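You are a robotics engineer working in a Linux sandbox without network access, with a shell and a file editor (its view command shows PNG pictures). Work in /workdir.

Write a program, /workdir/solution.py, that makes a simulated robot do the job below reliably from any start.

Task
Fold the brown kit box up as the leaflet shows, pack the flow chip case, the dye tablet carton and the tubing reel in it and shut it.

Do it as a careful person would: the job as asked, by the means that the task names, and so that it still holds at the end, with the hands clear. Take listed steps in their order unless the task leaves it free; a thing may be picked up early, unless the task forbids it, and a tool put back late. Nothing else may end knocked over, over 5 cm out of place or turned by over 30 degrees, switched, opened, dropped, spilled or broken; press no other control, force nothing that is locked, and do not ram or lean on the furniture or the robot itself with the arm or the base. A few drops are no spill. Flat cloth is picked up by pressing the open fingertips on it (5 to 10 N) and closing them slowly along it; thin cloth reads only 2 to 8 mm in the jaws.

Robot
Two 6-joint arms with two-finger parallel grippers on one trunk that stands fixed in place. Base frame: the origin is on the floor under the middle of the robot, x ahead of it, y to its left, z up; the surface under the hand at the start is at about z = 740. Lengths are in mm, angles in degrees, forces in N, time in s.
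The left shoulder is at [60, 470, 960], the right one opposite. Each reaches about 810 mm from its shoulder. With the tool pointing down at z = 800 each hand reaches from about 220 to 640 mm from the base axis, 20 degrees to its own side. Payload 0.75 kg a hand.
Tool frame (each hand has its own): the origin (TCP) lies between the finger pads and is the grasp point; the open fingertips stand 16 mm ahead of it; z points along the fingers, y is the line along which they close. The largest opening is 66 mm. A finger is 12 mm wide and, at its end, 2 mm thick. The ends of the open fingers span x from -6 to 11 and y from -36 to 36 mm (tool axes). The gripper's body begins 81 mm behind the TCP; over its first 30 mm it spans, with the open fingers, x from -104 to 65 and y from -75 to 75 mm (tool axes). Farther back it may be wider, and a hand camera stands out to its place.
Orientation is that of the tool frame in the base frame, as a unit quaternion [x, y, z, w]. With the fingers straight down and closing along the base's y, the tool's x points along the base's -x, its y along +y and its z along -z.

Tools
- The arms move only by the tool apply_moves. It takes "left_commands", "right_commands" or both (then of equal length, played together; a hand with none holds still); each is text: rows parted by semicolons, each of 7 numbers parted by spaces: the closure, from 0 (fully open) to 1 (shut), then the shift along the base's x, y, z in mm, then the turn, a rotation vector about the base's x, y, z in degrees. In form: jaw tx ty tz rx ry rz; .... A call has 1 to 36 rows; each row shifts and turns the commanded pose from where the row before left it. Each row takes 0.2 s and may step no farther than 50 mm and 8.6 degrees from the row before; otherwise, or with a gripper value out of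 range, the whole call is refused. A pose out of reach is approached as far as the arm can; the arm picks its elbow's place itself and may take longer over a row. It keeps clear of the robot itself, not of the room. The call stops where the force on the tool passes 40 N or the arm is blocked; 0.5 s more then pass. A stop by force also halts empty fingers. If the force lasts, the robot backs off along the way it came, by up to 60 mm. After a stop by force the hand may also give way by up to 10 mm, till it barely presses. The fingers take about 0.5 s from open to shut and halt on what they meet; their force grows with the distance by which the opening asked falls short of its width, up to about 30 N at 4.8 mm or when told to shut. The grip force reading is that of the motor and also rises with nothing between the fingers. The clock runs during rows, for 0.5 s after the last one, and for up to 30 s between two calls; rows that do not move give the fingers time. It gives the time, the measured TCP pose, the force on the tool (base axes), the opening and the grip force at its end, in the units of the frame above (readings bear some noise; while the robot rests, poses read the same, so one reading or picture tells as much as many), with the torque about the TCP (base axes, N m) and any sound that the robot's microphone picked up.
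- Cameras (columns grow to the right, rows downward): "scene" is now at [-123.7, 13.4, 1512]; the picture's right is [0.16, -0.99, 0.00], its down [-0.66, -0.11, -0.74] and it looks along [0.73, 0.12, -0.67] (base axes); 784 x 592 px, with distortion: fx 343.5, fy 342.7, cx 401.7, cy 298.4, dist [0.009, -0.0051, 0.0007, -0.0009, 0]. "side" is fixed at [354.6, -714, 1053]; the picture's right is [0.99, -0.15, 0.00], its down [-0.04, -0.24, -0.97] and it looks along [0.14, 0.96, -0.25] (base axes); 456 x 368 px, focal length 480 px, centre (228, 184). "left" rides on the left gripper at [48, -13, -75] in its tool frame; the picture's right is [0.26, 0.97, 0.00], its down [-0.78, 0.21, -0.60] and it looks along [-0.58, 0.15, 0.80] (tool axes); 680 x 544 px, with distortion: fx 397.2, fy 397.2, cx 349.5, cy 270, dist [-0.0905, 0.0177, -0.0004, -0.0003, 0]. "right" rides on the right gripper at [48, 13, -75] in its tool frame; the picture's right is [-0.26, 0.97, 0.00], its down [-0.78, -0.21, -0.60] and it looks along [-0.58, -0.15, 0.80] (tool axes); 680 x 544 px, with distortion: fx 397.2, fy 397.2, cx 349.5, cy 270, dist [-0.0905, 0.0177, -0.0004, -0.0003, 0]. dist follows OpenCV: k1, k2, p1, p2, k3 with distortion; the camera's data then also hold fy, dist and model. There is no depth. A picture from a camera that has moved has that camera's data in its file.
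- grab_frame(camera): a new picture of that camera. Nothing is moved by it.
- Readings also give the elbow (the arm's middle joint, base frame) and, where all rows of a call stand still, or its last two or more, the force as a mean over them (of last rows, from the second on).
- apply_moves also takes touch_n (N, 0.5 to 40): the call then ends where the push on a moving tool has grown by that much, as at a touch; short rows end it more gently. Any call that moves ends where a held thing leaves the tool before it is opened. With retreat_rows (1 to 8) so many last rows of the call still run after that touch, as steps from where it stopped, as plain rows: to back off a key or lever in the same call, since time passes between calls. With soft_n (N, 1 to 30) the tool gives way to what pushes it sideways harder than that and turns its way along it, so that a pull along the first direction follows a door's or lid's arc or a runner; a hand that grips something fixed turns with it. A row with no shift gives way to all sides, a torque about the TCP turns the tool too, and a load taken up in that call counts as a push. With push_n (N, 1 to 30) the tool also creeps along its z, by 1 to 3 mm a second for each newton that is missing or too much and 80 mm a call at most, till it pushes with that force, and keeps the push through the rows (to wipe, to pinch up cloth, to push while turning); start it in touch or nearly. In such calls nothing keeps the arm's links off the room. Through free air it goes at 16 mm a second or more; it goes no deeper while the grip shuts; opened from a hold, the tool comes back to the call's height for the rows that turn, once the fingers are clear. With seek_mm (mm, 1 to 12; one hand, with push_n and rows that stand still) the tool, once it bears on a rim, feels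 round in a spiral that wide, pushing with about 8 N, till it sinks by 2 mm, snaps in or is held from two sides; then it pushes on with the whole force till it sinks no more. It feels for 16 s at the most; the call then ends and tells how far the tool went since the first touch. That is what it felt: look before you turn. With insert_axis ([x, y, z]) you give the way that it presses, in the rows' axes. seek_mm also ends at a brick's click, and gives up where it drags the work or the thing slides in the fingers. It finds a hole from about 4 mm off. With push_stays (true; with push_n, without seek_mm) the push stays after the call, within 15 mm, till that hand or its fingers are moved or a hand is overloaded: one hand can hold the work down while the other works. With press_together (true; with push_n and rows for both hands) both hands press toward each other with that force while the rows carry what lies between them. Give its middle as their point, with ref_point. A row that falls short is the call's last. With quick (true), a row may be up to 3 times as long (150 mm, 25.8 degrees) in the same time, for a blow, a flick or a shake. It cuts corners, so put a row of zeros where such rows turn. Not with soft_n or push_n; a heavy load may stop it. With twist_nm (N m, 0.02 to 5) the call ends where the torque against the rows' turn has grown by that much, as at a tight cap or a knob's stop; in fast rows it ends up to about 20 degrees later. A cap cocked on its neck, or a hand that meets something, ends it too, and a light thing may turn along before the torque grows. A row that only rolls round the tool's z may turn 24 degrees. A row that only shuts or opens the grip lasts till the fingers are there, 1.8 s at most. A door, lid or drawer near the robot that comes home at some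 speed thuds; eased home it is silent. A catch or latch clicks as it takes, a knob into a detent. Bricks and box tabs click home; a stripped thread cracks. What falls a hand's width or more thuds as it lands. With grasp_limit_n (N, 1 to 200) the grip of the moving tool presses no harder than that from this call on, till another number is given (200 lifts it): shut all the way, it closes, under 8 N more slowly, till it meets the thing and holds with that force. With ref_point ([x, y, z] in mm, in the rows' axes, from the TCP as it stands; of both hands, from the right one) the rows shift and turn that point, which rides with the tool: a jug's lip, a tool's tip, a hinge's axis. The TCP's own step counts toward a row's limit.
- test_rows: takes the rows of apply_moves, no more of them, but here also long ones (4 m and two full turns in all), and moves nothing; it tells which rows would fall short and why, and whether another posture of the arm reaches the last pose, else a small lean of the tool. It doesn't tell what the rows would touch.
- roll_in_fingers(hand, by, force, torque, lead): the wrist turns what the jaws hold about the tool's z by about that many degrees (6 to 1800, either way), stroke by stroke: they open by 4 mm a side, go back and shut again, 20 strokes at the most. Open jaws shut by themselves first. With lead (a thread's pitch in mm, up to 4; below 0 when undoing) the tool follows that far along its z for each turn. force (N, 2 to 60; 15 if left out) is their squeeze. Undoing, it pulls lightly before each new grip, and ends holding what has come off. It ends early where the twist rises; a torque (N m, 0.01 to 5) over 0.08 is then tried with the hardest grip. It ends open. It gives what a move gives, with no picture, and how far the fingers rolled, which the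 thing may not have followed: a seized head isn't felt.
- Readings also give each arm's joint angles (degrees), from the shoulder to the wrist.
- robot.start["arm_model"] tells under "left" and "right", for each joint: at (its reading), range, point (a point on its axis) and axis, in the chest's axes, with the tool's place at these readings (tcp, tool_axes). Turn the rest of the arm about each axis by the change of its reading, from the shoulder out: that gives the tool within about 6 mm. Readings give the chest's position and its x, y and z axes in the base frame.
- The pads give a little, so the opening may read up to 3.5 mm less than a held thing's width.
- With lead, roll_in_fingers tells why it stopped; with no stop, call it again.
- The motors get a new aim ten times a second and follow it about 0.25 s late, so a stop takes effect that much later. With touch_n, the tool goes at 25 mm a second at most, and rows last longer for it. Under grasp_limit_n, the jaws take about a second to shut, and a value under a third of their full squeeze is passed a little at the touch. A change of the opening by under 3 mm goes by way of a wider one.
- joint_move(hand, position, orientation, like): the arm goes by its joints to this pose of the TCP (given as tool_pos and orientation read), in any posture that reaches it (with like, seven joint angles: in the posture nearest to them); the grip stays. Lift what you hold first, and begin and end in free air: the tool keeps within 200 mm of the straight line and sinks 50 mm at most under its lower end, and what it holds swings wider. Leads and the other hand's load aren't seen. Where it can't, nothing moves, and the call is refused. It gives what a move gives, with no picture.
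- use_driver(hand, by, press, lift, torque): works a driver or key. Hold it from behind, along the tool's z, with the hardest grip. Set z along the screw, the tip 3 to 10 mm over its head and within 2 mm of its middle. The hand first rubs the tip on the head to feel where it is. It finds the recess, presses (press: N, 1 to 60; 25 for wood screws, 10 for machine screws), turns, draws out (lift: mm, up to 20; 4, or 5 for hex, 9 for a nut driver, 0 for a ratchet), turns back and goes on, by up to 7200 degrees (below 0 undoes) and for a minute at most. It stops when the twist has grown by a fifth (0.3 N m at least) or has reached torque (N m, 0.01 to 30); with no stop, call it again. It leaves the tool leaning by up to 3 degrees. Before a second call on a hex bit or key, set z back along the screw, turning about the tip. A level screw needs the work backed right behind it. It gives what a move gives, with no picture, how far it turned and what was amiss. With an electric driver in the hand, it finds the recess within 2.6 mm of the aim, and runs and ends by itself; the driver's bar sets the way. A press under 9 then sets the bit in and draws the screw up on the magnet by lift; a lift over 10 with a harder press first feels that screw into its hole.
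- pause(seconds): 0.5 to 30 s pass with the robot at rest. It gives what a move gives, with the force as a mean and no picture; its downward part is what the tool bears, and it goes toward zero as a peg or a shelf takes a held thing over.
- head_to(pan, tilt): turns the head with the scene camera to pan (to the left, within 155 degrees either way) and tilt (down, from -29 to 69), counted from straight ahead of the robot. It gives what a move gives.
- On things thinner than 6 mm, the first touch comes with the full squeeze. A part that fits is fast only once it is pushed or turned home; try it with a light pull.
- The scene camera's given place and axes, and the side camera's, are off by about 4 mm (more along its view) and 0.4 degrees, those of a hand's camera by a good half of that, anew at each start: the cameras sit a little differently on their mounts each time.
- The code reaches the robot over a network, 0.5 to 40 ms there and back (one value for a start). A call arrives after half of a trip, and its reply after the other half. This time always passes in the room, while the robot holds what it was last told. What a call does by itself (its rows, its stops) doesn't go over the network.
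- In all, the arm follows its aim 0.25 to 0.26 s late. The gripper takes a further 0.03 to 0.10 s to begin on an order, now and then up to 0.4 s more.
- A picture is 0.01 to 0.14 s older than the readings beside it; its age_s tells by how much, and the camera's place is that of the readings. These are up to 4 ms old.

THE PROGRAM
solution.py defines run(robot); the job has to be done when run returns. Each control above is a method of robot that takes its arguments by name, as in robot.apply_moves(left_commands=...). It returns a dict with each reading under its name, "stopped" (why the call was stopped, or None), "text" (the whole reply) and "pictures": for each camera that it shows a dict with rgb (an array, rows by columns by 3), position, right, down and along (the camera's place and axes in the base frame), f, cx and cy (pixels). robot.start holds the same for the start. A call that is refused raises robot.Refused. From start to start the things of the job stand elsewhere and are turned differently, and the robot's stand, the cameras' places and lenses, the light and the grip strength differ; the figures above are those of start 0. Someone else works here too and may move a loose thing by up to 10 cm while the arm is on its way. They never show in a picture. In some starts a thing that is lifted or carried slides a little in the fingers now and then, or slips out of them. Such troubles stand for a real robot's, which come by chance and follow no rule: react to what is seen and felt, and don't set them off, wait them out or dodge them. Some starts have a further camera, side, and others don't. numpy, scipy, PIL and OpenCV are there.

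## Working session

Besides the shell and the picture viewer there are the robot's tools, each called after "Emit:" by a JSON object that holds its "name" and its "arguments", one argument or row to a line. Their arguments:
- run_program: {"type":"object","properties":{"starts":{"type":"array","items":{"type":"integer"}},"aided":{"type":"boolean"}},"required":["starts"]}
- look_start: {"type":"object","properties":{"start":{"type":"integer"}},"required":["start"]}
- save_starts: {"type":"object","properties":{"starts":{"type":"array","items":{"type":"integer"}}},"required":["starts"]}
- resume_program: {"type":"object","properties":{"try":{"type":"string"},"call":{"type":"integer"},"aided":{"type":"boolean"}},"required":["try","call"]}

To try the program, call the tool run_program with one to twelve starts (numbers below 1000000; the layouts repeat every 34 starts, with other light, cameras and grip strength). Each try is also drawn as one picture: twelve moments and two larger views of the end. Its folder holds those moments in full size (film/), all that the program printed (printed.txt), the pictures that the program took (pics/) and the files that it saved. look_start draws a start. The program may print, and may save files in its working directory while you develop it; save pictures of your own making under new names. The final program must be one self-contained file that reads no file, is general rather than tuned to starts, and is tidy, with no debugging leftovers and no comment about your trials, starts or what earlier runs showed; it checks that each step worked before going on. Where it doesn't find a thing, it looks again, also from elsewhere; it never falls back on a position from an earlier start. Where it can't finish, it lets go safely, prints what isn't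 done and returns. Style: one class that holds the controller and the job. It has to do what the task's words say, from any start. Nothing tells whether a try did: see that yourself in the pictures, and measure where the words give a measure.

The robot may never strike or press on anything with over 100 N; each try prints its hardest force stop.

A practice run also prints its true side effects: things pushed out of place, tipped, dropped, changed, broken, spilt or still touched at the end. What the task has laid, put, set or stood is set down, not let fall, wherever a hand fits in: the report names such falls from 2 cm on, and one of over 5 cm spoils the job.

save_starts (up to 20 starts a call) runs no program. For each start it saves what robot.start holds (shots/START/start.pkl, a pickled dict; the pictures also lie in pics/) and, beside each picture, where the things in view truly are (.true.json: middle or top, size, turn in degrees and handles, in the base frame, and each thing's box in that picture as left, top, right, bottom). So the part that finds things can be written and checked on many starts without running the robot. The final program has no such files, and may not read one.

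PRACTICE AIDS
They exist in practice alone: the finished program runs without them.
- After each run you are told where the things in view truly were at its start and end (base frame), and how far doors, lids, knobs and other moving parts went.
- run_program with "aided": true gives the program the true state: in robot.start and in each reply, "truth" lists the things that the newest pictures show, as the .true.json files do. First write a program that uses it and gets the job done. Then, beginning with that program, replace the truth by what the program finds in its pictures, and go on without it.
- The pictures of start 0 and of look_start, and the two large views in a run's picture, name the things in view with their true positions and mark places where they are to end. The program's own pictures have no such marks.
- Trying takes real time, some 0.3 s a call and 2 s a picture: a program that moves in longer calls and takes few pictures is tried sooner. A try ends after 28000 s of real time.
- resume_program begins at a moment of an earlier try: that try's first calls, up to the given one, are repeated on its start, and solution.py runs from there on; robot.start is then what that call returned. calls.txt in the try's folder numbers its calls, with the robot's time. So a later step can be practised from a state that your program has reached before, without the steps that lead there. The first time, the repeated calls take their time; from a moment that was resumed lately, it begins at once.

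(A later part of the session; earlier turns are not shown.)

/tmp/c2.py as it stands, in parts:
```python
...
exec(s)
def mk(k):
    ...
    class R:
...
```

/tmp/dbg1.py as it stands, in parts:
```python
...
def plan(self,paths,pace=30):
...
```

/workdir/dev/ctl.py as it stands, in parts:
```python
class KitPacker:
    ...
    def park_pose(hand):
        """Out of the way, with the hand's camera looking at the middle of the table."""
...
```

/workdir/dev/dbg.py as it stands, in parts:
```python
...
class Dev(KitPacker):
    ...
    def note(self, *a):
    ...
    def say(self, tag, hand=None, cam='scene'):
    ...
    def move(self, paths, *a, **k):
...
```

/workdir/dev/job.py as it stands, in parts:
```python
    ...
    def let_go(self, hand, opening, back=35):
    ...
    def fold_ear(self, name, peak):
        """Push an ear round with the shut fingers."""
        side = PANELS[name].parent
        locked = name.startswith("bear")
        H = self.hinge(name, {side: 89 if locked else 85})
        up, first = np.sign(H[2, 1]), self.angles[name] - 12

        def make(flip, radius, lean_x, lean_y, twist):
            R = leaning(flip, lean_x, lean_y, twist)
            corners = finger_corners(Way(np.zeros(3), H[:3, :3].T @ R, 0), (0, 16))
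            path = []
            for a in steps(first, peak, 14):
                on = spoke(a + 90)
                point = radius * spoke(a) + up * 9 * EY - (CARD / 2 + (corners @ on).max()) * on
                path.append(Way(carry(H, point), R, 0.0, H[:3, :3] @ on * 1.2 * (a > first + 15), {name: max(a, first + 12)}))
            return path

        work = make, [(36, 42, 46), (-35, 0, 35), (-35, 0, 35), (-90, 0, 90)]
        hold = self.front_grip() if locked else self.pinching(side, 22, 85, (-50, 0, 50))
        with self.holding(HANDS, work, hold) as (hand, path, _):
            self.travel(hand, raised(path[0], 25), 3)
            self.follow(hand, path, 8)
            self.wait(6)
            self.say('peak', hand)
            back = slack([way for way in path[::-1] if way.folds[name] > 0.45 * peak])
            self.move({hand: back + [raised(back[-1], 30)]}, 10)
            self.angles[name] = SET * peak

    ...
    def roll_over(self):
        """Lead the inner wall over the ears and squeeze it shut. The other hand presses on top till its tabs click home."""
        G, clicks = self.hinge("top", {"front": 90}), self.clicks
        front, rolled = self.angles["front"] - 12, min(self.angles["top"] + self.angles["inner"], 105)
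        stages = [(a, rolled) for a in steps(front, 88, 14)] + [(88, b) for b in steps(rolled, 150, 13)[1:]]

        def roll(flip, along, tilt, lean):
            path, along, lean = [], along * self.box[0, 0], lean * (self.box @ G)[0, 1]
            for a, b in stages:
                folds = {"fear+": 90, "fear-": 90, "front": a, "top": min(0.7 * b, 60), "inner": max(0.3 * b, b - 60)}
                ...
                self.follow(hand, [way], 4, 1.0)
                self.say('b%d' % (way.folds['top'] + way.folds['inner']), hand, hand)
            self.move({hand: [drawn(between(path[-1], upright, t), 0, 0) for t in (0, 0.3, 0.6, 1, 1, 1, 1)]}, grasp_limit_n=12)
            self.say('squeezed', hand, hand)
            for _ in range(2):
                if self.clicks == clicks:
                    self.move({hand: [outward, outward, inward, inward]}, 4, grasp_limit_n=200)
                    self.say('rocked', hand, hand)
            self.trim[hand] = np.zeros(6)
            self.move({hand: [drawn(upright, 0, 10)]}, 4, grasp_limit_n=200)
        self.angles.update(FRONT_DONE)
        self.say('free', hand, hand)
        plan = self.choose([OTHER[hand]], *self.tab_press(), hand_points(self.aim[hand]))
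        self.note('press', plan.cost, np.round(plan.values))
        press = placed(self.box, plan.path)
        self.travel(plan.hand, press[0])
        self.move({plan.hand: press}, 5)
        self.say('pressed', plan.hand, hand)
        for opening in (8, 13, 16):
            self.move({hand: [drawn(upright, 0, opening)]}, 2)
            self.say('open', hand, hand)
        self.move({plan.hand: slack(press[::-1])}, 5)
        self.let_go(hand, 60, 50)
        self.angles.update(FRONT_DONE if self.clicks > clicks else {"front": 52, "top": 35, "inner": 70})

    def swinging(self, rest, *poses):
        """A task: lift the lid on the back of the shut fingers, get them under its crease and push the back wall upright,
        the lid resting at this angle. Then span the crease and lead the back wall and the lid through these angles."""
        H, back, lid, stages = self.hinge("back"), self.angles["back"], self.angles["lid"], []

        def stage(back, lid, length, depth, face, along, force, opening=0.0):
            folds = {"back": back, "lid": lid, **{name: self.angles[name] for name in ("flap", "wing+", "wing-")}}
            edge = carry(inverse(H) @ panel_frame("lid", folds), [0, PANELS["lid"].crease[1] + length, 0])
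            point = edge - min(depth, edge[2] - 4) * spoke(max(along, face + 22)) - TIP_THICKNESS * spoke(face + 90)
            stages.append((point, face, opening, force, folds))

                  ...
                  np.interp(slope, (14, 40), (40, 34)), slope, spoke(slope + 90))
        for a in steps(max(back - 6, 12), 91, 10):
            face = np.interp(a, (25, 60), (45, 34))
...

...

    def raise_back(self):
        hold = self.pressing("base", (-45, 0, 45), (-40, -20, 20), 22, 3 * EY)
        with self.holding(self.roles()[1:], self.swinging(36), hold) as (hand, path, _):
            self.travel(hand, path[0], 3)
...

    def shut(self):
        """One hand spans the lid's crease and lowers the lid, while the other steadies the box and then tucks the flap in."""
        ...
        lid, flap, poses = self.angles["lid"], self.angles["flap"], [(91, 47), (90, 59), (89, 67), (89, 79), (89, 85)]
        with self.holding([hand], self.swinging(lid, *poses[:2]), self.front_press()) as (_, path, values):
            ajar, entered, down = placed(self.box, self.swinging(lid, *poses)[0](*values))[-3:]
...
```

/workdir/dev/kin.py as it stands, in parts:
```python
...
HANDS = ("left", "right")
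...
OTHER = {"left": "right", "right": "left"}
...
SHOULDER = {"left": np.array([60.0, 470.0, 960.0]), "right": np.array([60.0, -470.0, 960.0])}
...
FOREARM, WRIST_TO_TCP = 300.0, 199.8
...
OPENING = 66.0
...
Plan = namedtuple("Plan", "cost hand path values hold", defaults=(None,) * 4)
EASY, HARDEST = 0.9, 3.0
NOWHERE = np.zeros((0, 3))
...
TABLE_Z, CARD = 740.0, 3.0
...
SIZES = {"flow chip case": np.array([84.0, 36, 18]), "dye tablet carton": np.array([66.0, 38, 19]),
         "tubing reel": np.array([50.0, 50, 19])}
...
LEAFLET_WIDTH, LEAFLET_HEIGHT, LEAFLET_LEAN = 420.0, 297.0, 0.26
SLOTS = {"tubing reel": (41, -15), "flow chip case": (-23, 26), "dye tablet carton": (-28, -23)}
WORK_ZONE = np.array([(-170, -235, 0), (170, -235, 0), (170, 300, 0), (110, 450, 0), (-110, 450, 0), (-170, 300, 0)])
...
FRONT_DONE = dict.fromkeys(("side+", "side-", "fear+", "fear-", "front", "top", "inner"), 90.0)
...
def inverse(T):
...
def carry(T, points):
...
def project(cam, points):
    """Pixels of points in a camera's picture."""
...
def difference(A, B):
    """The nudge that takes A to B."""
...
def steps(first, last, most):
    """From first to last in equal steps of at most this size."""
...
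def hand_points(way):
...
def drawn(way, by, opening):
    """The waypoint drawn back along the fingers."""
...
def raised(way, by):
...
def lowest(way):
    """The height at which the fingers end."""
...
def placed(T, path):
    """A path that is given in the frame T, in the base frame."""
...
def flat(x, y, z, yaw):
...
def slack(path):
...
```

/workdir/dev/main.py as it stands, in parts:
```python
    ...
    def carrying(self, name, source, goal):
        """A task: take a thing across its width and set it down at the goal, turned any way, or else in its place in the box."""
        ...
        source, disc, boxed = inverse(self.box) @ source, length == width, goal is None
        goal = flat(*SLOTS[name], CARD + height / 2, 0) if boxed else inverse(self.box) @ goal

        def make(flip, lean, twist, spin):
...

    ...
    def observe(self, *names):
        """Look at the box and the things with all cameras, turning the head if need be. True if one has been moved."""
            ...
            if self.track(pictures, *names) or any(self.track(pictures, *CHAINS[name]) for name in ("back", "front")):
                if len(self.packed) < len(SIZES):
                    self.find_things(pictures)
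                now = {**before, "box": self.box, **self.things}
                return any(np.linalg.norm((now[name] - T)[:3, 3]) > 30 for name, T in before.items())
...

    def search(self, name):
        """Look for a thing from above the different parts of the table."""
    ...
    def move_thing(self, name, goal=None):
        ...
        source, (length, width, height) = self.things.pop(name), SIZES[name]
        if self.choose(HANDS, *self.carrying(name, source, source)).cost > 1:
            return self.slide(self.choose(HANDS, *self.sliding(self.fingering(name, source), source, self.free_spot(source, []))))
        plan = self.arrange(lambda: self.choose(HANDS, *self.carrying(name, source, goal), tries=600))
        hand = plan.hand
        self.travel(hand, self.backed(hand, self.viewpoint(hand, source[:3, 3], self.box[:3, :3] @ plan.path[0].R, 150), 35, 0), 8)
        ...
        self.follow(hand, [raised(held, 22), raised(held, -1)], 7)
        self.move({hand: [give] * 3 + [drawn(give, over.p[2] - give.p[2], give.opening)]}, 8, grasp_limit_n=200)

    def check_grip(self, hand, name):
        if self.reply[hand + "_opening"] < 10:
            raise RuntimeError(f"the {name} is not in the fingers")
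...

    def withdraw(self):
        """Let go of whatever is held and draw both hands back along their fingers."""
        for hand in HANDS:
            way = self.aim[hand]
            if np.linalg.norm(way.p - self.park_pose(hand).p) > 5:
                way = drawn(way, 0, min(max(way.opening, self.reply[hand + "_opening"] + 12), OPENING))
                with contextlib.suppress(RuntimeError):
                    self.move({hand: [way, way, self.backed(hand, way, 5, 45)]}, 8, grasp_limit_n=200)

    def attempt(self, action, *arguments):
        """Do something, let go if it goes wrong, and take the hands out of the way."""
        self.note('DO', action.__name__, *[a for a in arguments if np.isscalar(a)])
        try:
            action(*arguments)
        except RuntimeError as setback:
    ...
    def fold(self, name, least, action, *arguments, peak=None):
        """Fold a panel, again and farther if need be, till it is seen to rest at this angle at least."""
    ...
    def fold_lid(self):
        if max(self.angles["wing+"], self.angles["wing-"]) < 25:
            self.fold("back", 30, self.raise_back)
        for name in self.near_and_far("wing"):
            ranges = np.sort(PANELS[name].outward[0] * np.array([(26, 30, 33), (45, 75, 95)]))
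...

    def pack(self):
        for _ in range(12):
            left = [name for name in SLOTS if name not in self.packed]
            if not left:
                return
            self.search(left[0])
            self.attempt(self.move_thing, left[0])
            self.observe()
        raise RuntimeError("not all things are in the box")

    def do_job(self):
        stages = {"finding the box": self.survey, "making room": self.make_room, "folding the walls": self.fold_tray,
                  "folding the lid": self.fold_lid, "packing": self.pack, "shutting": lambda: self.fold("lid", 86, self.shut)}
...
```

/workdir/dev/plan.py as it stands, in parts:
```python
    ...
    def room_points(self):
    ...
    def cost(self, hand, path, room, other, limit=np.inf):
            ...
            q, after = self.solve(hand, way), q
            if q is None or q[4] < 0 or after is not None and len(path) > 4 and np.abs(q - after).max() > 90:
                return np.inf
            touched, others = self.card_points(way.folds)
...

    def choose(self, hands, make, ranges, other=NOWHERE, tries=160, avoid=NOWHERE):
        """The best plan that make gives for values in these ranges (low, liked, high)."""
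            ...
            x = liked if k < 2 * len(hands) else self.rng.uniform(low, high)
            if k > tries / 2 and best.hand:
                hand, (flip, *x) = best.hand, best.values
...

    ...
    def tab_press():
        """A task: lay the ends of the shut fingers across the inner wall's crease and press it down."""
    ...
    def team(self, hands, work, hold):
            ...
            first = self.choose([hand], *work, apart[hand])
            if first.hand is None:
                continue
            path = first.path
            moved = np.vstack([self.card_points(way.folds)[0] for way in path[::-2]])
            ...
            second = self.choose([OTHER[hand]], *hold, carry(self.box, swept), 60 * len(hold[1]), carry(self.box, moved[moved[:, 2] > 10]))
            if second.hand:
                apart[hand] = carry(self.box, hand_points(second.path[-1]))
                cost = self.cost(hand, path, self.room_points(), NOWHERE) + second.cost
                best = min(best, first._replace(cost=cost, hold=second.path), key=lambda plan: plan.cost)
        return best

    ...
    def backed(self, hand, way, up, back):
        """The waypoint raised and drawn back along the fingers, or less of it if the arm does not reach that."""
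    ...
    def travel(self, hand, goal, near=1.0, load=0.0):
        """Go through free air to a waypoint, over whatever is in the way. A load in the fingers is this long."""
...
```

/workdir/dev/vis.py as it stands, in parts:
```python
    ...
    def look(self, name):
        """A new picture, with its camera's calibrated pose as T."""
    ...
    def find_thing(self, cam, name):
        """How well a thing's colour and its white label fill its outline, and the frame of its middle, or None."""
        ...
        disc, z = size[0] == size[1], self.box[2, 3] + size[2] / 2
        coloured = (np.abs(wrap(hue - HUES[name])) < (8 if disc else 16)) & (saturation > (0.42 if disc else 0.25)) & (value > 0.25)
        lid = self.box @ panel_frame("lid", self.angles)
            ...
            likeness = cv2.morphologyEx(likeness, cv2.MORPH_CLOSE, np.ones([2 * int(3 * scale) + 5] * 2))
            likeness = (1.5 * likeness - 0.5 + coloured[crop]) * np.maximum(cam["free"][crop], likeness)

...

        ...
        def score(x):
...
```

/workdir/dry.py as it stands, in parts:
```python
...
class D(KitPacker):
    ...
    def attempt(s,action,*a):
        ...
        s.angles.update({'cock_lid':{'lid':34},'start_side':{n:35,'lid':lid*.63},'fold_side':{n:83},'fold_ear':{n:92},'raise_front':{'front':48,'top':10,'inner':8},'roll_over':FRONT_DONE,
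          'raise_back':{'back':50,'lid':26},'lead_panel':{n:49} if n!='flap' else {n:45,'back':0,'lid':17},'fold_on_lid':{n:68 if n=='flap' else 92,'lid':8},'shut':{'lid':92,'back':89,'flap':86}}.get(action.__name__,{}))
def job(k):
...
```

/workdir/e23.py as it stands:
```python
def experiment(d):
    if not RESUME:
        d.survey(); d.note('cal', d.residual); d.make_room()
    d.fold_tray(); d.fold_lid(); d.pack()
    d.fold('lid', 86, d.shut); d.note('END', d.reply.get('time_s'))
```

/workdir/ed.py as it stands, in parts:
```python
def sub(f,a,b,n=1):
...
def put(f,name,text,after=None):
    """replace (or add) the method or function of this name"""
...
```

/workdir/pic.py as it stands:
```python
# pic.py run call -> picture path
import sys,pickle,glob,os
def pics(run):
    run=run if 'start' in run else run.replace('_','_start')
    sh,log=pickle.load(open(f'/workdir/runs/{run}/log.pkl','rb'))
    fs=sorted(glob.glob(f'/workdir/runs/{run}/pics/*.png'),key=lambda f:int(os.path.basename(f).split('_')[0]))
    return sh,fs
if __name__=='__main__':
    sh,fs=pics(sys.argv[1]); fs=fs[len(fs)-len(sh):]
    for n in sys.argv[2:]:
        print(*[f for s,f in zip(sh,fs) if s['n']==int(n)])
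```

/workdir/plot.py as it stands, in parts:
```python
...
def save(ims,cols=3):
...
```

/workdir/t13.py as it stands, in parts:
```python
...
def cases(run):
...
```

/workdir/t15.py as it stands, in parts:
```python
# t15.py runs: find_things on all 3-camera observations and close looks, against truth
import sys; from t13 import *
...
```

View /tmp/m.png

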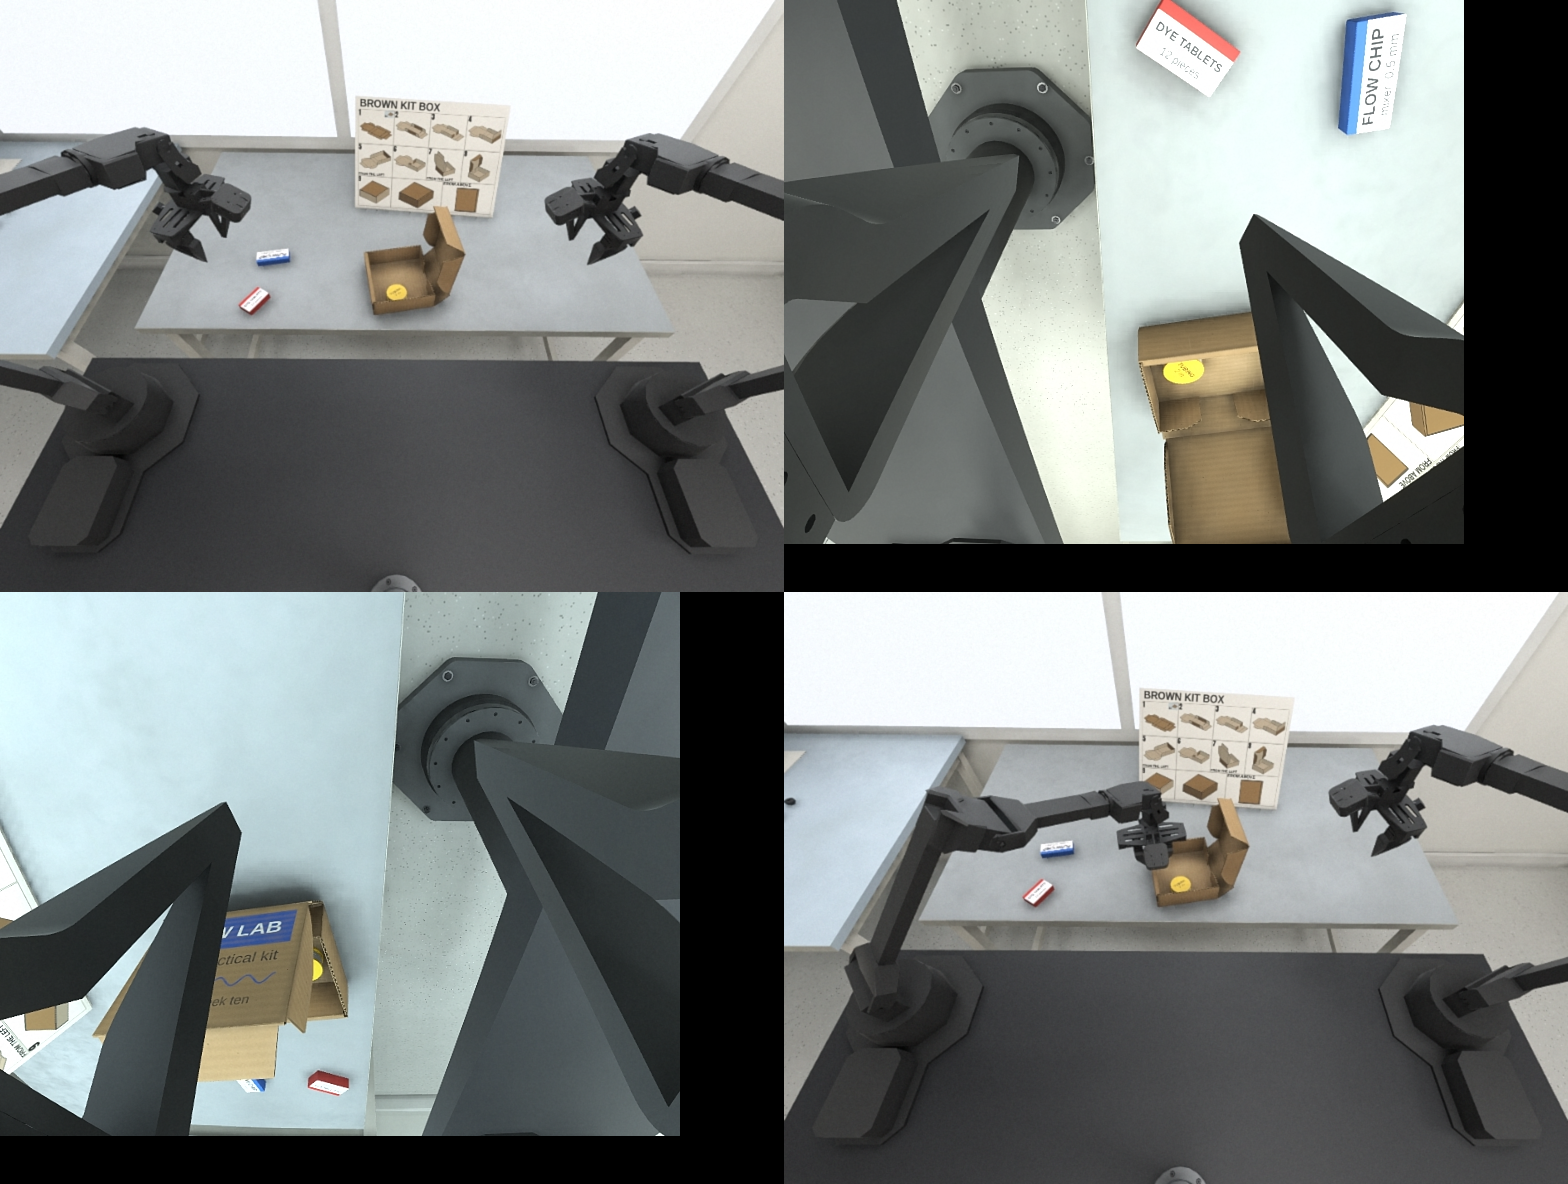

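```bash
cd /workdir && P=runs/055_start9/pics; python3 mont.py /tmp/m.png 2 3 $P/899_scene.png:330,200,490,330 $P/900_left.png:330,250,560,440; cat mont.py | head -20; cat t13.py
```

```text
import sys
from PIL import Image
# mont.py out cols scale files[:x0,y0,x1,y1][@rot]
out,cols,sc=sys.argv[1],int(sys.argv[2]),float(sys.argv[3])
ims=[]
for f in sys.argv[4:]:
    rot=0
    if '@' in f: f,r=f.split('@'); rot=int(r)
    c=None
    if ':' in f: f,c=f.split(':'); c=tuple(map(int,c.split(',')))
    im=Image.open(f).convert('RGB')
    if c: im=im.crop(c)
    if rot: im=im.rotate(rot,expand=True)
    ims.append(im.resize((int(im.width*sc),int(im.height*sc)),Image.LANCZOS))
w=max(i.width for i in ims);h=max(i.height for i in ims)
W=Image.new('RGB',(w*cols,h*((len(ims)+cols-1)//cols)))
for i,im in enumerate(ims): W.paste(im,(w*(i%cols),h*(i//cols)))
W.save(out)
# offline tracker test: t13.py runs... (env P="TH=.." overrides, V=1 verbose, S=step)
import sys,os,time,pickle,numpy as np,multiprocessing as mp
from PIL import Image
from pic import pics
src=''.join(open('/workdir/dev/'+f+'.py').read() for f in ('kin','ctl','vis','plan','job','main','dbg')).replace("open('notes.txt', 'w')","None"); exec(compile(src,'src','exec'))
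cv2.setNumThreads(1)
TH,GR,BASE,EW,SW,PRIOR,PRIOR2,DIL=.11,.04,.25,5,2,20,10,.4
exec(os.environ.get('P',''))
GROUP={'back':('back','lid'),'lid':('back','lid','flap'),'front':('front','inner','top'),'flap':('flap','lid','back')}
class D(Dev):
    def __init__(s,st): s.__dict__.update(pickle.loads(pickle.dumps(st))); s.evals=0; s.aim={h:Way(*w) for h,w in s.aim.items()}
    def note(s,*a): pass
    def look(s,n): return s.prepare(dict(s.cams[n][0],rgb=np.array(Image.open(s.cams[n][1]).convert('RGB'))))
def cases(run):
    sh,fs=pics(run); fs=fs[len(fs)-len(sh):]; i=0
    while i<len(sh):
        if 'track' in sh[i]:
            k=len(sh[i]['track'][0]); yield run,sh[i:i+k],fs[i:i+k]; i+=k
        else: i+=1
def one(c):
    run,sh,fs=c; cams,names=sh[0]['track']; seen={}
    if len(names)==1 and len(cams)==3: names=GROUP.get(names[0],names)
    for s in sh: seen.update(s['truth'])
    t=D(sh[0]['state']); t.robot=type('R',(),{'truth':seen}); t.cheat(seen); A=truth_angles(seen)
    d=D(sh[0]['state']); d.cams={s['name']:(s,f) for s,f in zip(sh,fs)}; t0=time.process_time(); before=dict(d.angles); b0=difference(t.box,d.box)[[0,1,5]]
    d.angles.update({k:v for k,v in A.items() if k=='back' and k not in names}); exec(os.environ.get('PRE',''))
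    KitPacker.track(d,[d.look(c) for c in cams],*names)
    e={k:d.angles[k]-v for k,v in A.items()}
    if 'top' in e and 'inner' in e: e['inner']+=e.pop('top')
    else: e.pop('top',0); e.pop('inner',0)
    return run,sh[-1]['n'],len(cams),names,difference(t.box,d.box)[[0,1,5]],e,A,d.score,d.evals,time.process_time()-t0,b0
if __name__=='__main__':
    cs=[c for r in sys.argv[1:] for c in cases(r.split(':')[0]) if ':' not in r or c[1][-1]['n'] in map(int,r.split(':')[1].split(','))][::int(os.environ.get('S',1))]
    cs=[c for c in cs if len(c[1])==int(os.environ.get('K',len(c[1])))]
    R=mp.Pool(2).map(one,cs,1); lim=float(os.environ.get('L',6))
    for run,n,k,names,p,e,A,sc,ev,t,b0 in R:
        bad={a:'%d%+d'%(A[a],v) for a,v in e.items() if abs(v)>lim*(2 if a=='inner' else 1)}
        if os.environ.get('V') or bad or np.abs(p*[1,1,2]).max()>lim/2: print(run,n,k,names[:1],p.round(1),bad,'sc %.2f'%sc,'from',b0.round())
    for k in (2,3):
        P=np.array([r[4] for r in R if r[2]==k])
        if len(P): print(k,'cams n',len(P),'pose mean',P.mean(0),'rms',np.sqrt((P**2).mean(0)),'evals %d t %.1f'%tuple(np.mean([r[8:10] for r in R if r[2]==k],0)),'min score %.2f'%min(r[7] for r in R if r[2]==k))
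    print(' '.join('%s %+.1f~%.1f'%(a,np.median(v),np.percentile(np.abs(v),90)) for a in PANELS if len(v:=[r[5][a] for r in R if r[2]==3 and a in r[5] and abs(r[6][a])>5 and a in r[3]])))
```

View /tmp/m.png

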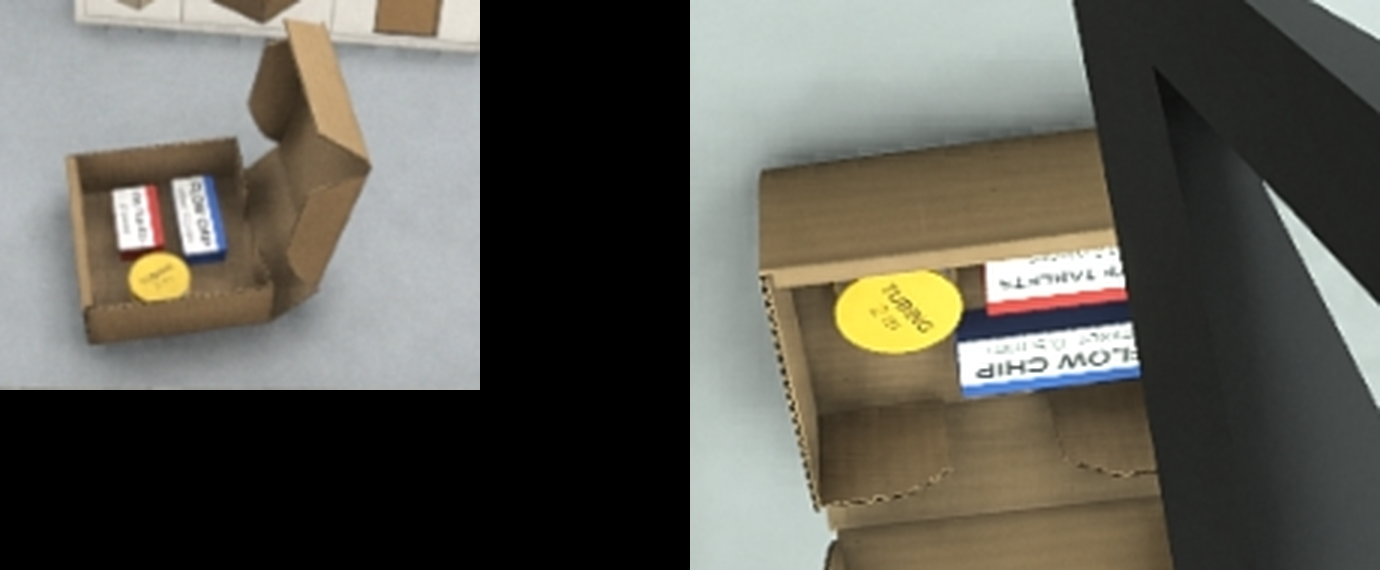

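```bash
cd /workdir; cat > p.py <<'E'
from ed import *
sub('vis','''            likeness = (1.5 * likeness''','''            likeness *= coloured[crop] | (np.abs(cam["brown"][crop]) < 0.15) | disc
            likeness = (1.5 * likeness''')
sub('plan','''np.abs(q - after).max() > 90:
                return np.inf''','''np.abs(q - after).max() > 90:
                return HOPELESS + np.linalg.norm(way.p - WRIST_TO_TCP * way.R[:, 2] - SHOULDER[hand]) / 30''')
sub('kin','EASY, HARDEST = 0.9, 3.0','EASY, HARDEST, HOPELESS = 0.9, 3.0, 30.0')
sub('plan','''            if first.hand is None:
                continue
''','''            if first.cost > HOPELESS:
                best = min(best, first, key=lambda plan: plan.cost)
                continue
''')
sub('plan','''            if second.hand:
                apart[hand] = carry(self.box, hand_points(second.path[-1]))
                cost = self.cost(hand, path, self.room_points(), NOWHERE) + second.cost
                best = min(best, first._replace(cost=cost, hold=second.path), key=lambda plan: plan.cost)
''','''            apart[hand] = carry(self.box, hand_points(second.path[-1]))
            cost = self.cost(hand, path, self.room_points(), NOWHERE) + second.cost
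            best = min(best, first._replace(cost=cost, hold=second.path), key=lambda plan: plan.cost)
''')
sub('plan','if k > tries / 2 and best.hand:','if k > tries / 2 and best.cost < HOPELESS:')
E
python3 p.py; cat > /tmp/c6.py <<'E'
exec(open('/workdir/c2.py').read())
d=mk(9); d.things={}
d.angles.update(FRONT_DONE,**{'bear+':92,'bear-':92,'back':47,'lid':33,'wing+':92,'wing-':92,'flap':68})
def f(a):
    name,slot=a; out='%s %s'%(name[:4],slot)
    for hand in HANDS:
      out+='\n   '+hand[0]
      for x in (340,400):
        for y in (60,25,-10,-45):
            d.box=flat(x,y,740,180); T=d.box@flat(*slot[:2],12,slot[2]); mk_,r=d.carrying(name,T,T)
            def make(flip,lean,twist): p=mk_(flip,lean,twist,0); return [raised(p[3],65),p[3]]
            out+=' %4.1f'%d.choose([hand],make,r[:2],tries=100).cost
        out+=' |'
    return out
F,Y,R_=SIZES
for o in mp.Pool(2).imap(f,[(F,(-23,26,0)),(F,(42,-6,90)),(F,(42,-6,78)),(F,(-42,-6,90)),(Y,(-28,-30,0)),(Y,(28,-30,0)),(R_,(41,-15,0)),(R_,(-28,28,0)),(R_,(28,28,0))]): print(o)
E
OMP_NUM_THREADS=1 python3 /tmp/c6.py;  OMP_NUM_THREADS=1 python3 t15.py 055_9 050_3 050_4
```

```text
flow (-23, 26, 0)
   l  0.9  0.8  0.8  1.0 |  0.7  1.1  0.9 49.8 |
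   r  0.8  0.8  0.8  0.8 |  0.9  0.8  0.7  0.7 |
flow (42, -6, 90)
   l  1.4  1.4  1.4  1.4 |  1.4  1.4  1.4  1.6 |
   r  1.9  1.5  1.4  1.4 |  2.3  1.9  1.5  1.4 |
flow (42, -6, 78)
   l  0.3  0.3  0.4  0.4 |  0.3  0.4  0.4  0.4 |
   r  2.7  1.8  1.1  0.8 |  4.1  2.5  1.8  1.1 |
flow (-42, -6, 90)
   l  1.3  1.4  1.4  1.9 |  1.4  1.5  2.0  2.8 |
   r  2.7  2.1  1.7  1.4 |  7.0  2.9  2.2  1.8 |
dye  (-28, -30, 0)
   l  1.6  1.6  1.6  1.8 |  1.6  1.6  1.9  2.6 |
   r 49.8  2.7  1.9  1.6 | 50.5  4.8  2.7  2.0 |
dye  (28, -30, 0)
   l  1.6  1.6  1.6  1.6 |  1.6  1.6  1.6  1.9 |
   r  3.5  2.0  1.6  1.6 | 49.8  2.8  1.9  1.6 |
tubi (41, -15, 0)
   l  0.0  0.0  0.0  0.1 |  0.0  0.0  0.1  0.3 |
   r  0.6  0.2  0.0  0.0 |  2.2  0.4  0.1  0.0 |
tubi (-28, 28, 0)
   l  0.1  0.4  0.1  0.2 |  0.1  0.4  0.3  1.0 |
   r  0.6  0.3  0.5  0.3 |  1.4  0.6  0.2  0.1 |
tubi (28, 28, 0)
   l  0.1  0.1  0.1  0.1 |  0.0  0.1  0.1  0.4 |
   r  0.4  0.5  0.2  0.1 |  0.7  0.4  0.4  0.2 |
219 3
055_9 849 flow 13 [13, 16, None] [1.04, 0.93, 0.5]
055_9 849 dye  24 [24, 46, None] [1.16, 0.86, 0.5]
055_9 864 flow 16 [14, 19, 16] [1.01, 0.72, 1.89]
```

```bash
cd /workdir && cat > /tmp/v.py <<'E'
import sys; sys.path.insert(0,'/workdir'); import t13; from t13 import *
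ims=[]
oc=t13.climb
def cl(score,x,m,r):
    res=oc(score,x,m,r); v=dict(zip(score.__code__.co_freevars,[c.cell_contents for c in score.__closure__])); L=v['likeness']
    im=cv2.resize(np.uint8((L+.5)*100),None,fx=300/L.shape[0],fy=300/L.shape[0],interpolation=0); im=np.dstack([im]*3); at=res[0]
    px=(project(v['cam'],carry(flat(at[0],at[1],v['z'],at[2]),v['corners']))-v['low']+.5)*300/L.shape[0]
    cv2.polylines(im,[cv2.convexHull(np.int32(px))],True,(255,0,0)); ims.append(im); return res
t13.climb=cl
for run,sh,fs in cases(sys.argv[1]):
    if sh[0]['n'] in map(int,sys.argv[2:]):
        d=D(sh[0]['state']); d.cams={s['name']:(s,f) for s,f in zip(sh,fs)}
        for n in list(SIZES)[:2]: print(d.find_thing(d.look('scene'),n)[0])
Image.fromarray(np.hstack(ims)).save('/tmp/m.png')
E
python3 /tmp/v.py 055_9 849 864
```

```text
1.0359927
1.1600695
1.0089322
1.2702651
```

View /tmp/m.png

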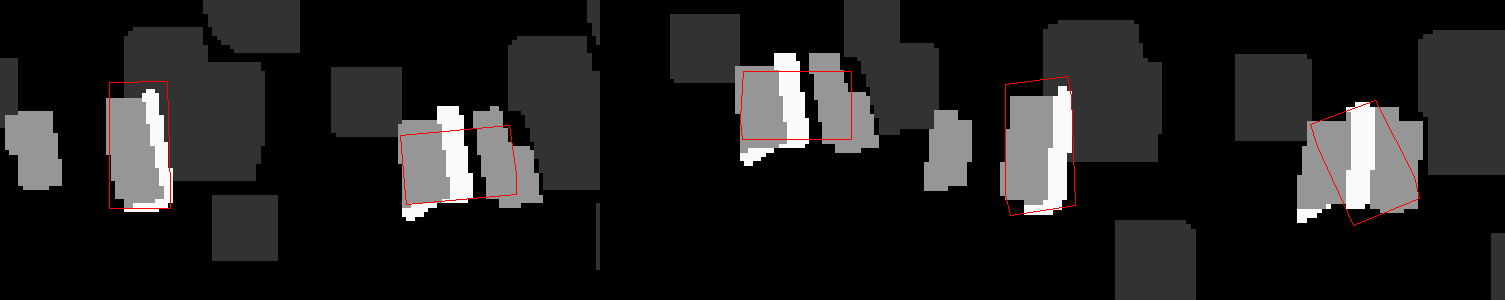

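```bash
cd /workdir && cat > p.py <<'E'
from ed import *
sub('vis','(value > 0.25)','(value * saturation > 0.08)')
sub('kin','SLOTS = {"tubing reel": (41, -15), "flow chip case": (-23, 26), "dye tablet carton": (-28, -23)}',
 '# Where the things go in the box: toward the robot, toward the lid, and how they are turned.\nSLOTS = {"flow chip case": (32, -6, 90), "dye tablet carton": (-29, -21, 0), "tubing reel": (-27, 35, 0)}')
sub('main','''        goal = flat(*SLOTS[name], CARD + height / 2, 0) if boxed else inverse(self.box) @ goal
''','''        near, v, yaw = SLOTS[name]
        goal = flat(-near * np.sign(self.box[0, 0]), v, CARD + height / 2, yaw) if boxed else inverse(self.box) @ goal
''')
put('main','find_things','''
    def in_box(self, T):
        return self.angles["front"] > 80 and np.abs(difference(self.box, T)[:2]).max() < 75

    def find_things(self, pictures):
        """Note where these pictures show the things. One that is seen outside the box does not count as packed."""
        for name in SIZES:
            _, self.things[name] = max((self.find_thing(cam, name) for cam in pictures), key=lambda seen: seen[0])
            if self.things[name] is None:
                del self.things[name]
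            elif not self.in_box(self.things[name]):
                self.packed.discard(name)
''')
sub('main','''                if len(self.packed) < len(SIZES):
                    self.find_things(pictures)
''','''                self.find_things(pictures)
''')
sub('main','''source, source)).cost > 1:
''','''source, source)).cost > 1:
            if self.in_box(source):
                return self.packed.add(name)
''')
sub('main','''give.opening)]}, 8, grasp_limit_n=200)
''','''give.opening)]}, 8, grasp_limit_n=200)
        if goal is None:
            self.packed.add(name)
''')
put('main','withdraw','''
    def withdraw(self):
        """Set down and let go of whatever is held, and draw both hands back along their fingers."""
        for hand in HANDS:
            way, gap = self.aim[hand], self.reply[hand + "_opening"]
            if np.linalg.norm(way.p - self.park_pose(hand).p) < 5:
                continue
            if way.opening == 0 and gap > 28:
                with contextlib.suppress(RuntimeError):
                    self.move({hand: [raised(way, TABLE_Z + 4 - lowest(way))]}, 5, touch_n=10)
            way = drawn(self.aim[hand], 0, min(max(way.opening, gap + 12), OPENING))
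            with contextlib.suppress(RuntimeError):
                self.move({hand: [way, way, self.backed(hand, way, 5, 45)]}, 8, grasp_limit_n=200)
''')
put('main','pack','''
    def pack(self):
        for _ in range(12):
            left = [name for name in SLOTS if name not in self.packed]
            if not left:
                return
            name = max(left, key=lambda name: name in self.things and self.in_box(self.things[name]))
            self.search(name)
            self.attempt(self.move_thing, name)
            self.observe()
        raise RuntimeError("not all things are in the box")
''')
s=open('dev/job.py').read(); a=s.index("            self.trim[hand] = np.zeros(6)\n            self.move({hand: [drawn(upright, 0, 10)]}"); b=s.index("    def swinging")
s=s[:a]+'''            self.trim[hand] = np.zeros(6)
            self.move({hand: [drawn(upright, 0, 10)]}, 4, grasp_limit_n=200)
        if self.clicks == clicks:
            plan = self.choose([OTHER[hand]], *self.tab_press(), hand_points(self.aim[hand]))
            self.note('press', plan.cost, np.round(plan.values))
            press = placed(self.box, plan.path)
            self.travel(plan.hand, press[0])
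            self.move({plan.hand: press}, 5)
            self.say('pressed', plan.hand, hand)
            self.move({hand: [drawn(upright, 0, 8), drawn(upright, 0, 16)]}, 1)
            self.move({plan.hand: slack(press[::-1])}, 5)
        self.let_go(hand, 60, 50)
        self.angles.update(FRONT_DONE if self.clicks > clicks else {"front": 52, "top": 35, "inner": 70})

'''+s[b:]
open('dev/job.py','w').write(s)
sub('job','''"""Lead the inner wall over the ears and squeeze it shut. The other hand presses on top till its tabs click home."""''',
'''"""Lead the inner wall over the ears, squeeze it shut and rock it till its tabs click home.

        If they do not, the other hand presses on top while the fingers let the tabs pass over their slots."""''')
sub('job','def raise_back(self):','def raise_back(self, peak):')
sub('job','self.swinging(36), hold','self.swinging(peak, 36), hold')
sub('job','def swinging(self, rest, *poses):','def swinging(self, peak, rest, *poses):')
sub('job','steps(max(back - 6, 12), 91, 10)','steps(max(back - 6, 12), peak, 10)')
sub('job','self.swinging(lid, *poses','self.swinging(91, lid, *poses',0)
sub('main','''            self.fold("back", 30, self.raise_back)
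''','''            self.fold("back", 30, self.raise_back, peak=91)
''')
sub('main','''self.fold("back", 30, self.raise_back)
''','''self.fold("back", 30, self.raise_back, peak=80)
''')
sub('job','self.angles[name] - 12\n\n        def make(flip, radius','self.angles[name] - 18\n\n        def make(flip, radius')
sub('job','(a > first + 15), {name: max(a, first + 12)}','(a > first + 20), {name: max(a, first + 18)}')
E
python3 p.py; sed -i 's/^for o in mp.*/for o in mp.Pool(2).imap(f,[(F,(32,-6,90)),(Y,(-29,-21,0)),(R_,(-27,35,0))]): print(o)/; s/.back.:47/"back":43/' /tmp/c6.py; OMP_NUM_THREADS=1 python3 /tmp/c6.py;  OMP_NUM_THREADS=1 python3 t15.py 055_9 050_3 050_4 050_11 048_5 048_13
```

```text
flow (32, -6, 90)
   l  0.0  0.0  0.0  0.0 |  0.0  0.0  0.0  0.1 |
   r  0.4  0.1  0.0  0.0 |  0.6  0.4  0.1  0.0 |
dye  (-29, -21, 0)
   l  0.0  0.0  0.0  0.2 |  0.0  0.0  0.2  0.6 |
   r  1.9  0.4  0.1  0.0 | 50.2  1.3  0.4  0.1 |
tubi (-27, 35, 0)
   l  0.1  0.0  0.1  0.3 |  0.1  0.1  0.4  0.9 |
   r  0.4  0.5  0.2  0.1 |  2.1  0.7  0.1  0.1 |
492 7
055_9 849 flow 13 [13, 16, None] [1.04, 0.93, 0.5]
055_9 849 dye  24 [24, 46, None] [1.16, 0.86, 0.5]
055_9 860 flow 16 [14, 19, 16] [0.98, 0.83, 1.9]
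055_9 868 flow 15 [14, 19, 15] [0.94, 0.79, 1.89]
048_5 881 dye  13 [13, None, None] [1.14, 0.5, 0.5]
048_5 929 dye  13 [13, 29, None] [1.3, 1.01, 0.5]
048_13 925 flow 15 [15, 12, None] [1.07, 0.94, 0.5]
```

```bash
cd /workdir && sed -i "s/'raise_back':{'back':50,'lid':26}/'raise_back':{'back':44,'lid':33}/; s/'lead_panel':{n:49} if/'lead_panel':{n:47,'back':32,'lid':26} if/; s/'lid':8},'shut'/'lid':11},'shut'/" dry.py; export OMP_NUM_THREADS=1; time W=700 python3 dry.py 14 21
```

```text
14 (75s): @390,60,180 [roll_o: press 0.3079681177354943 [  1.] move_t:tubin<1.2 0,-35,0> move_t:tubin/slide=0.1 move_t:tubin/travel=1.0 move_t:tubin/travel=1.0
21 (92s): @320,60,180 start_:side+<4.2 0,0,0> start_:side+=4.2 [start_:side+ SETBACK the hands have no room] start_:side+<4.2 0,0,0> start_:side+=4.2 [start_:side+ SETBACK the hands have no room] start_:side+<4.2 0,0,0> start_:side+=4.2 [start_:side+ SETBACK the hands have no room] start_:side+<4.2 0,0,0> start_:side+=4.2 [start_:side+ SETBACK the hands have no room] start_:side+<4.2 0,0,0> start_:side+=4.2 [start_:side+ SETBACK the hands have no room] [start_:side+ EXC RuntimeError('the side+ panel does not stay folded') [('fold', 1591), ('fold_tray', 1647)]]
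real	1m34.661s
user	2m48.222s
sys	0m0.252s
```

```bash
cd /workdir && rm -rf old/dev_0900; cp -r dev old/dev_0900; export OMP_NUM_THREADS=1; (W=600 nice -n 19 python3 -u dry.py $(seq 0 33) > /tmp/dry_all.txt 2>&1 &) ; sleep 3; python3 build.py e23.py
```

```text
(no output)
```

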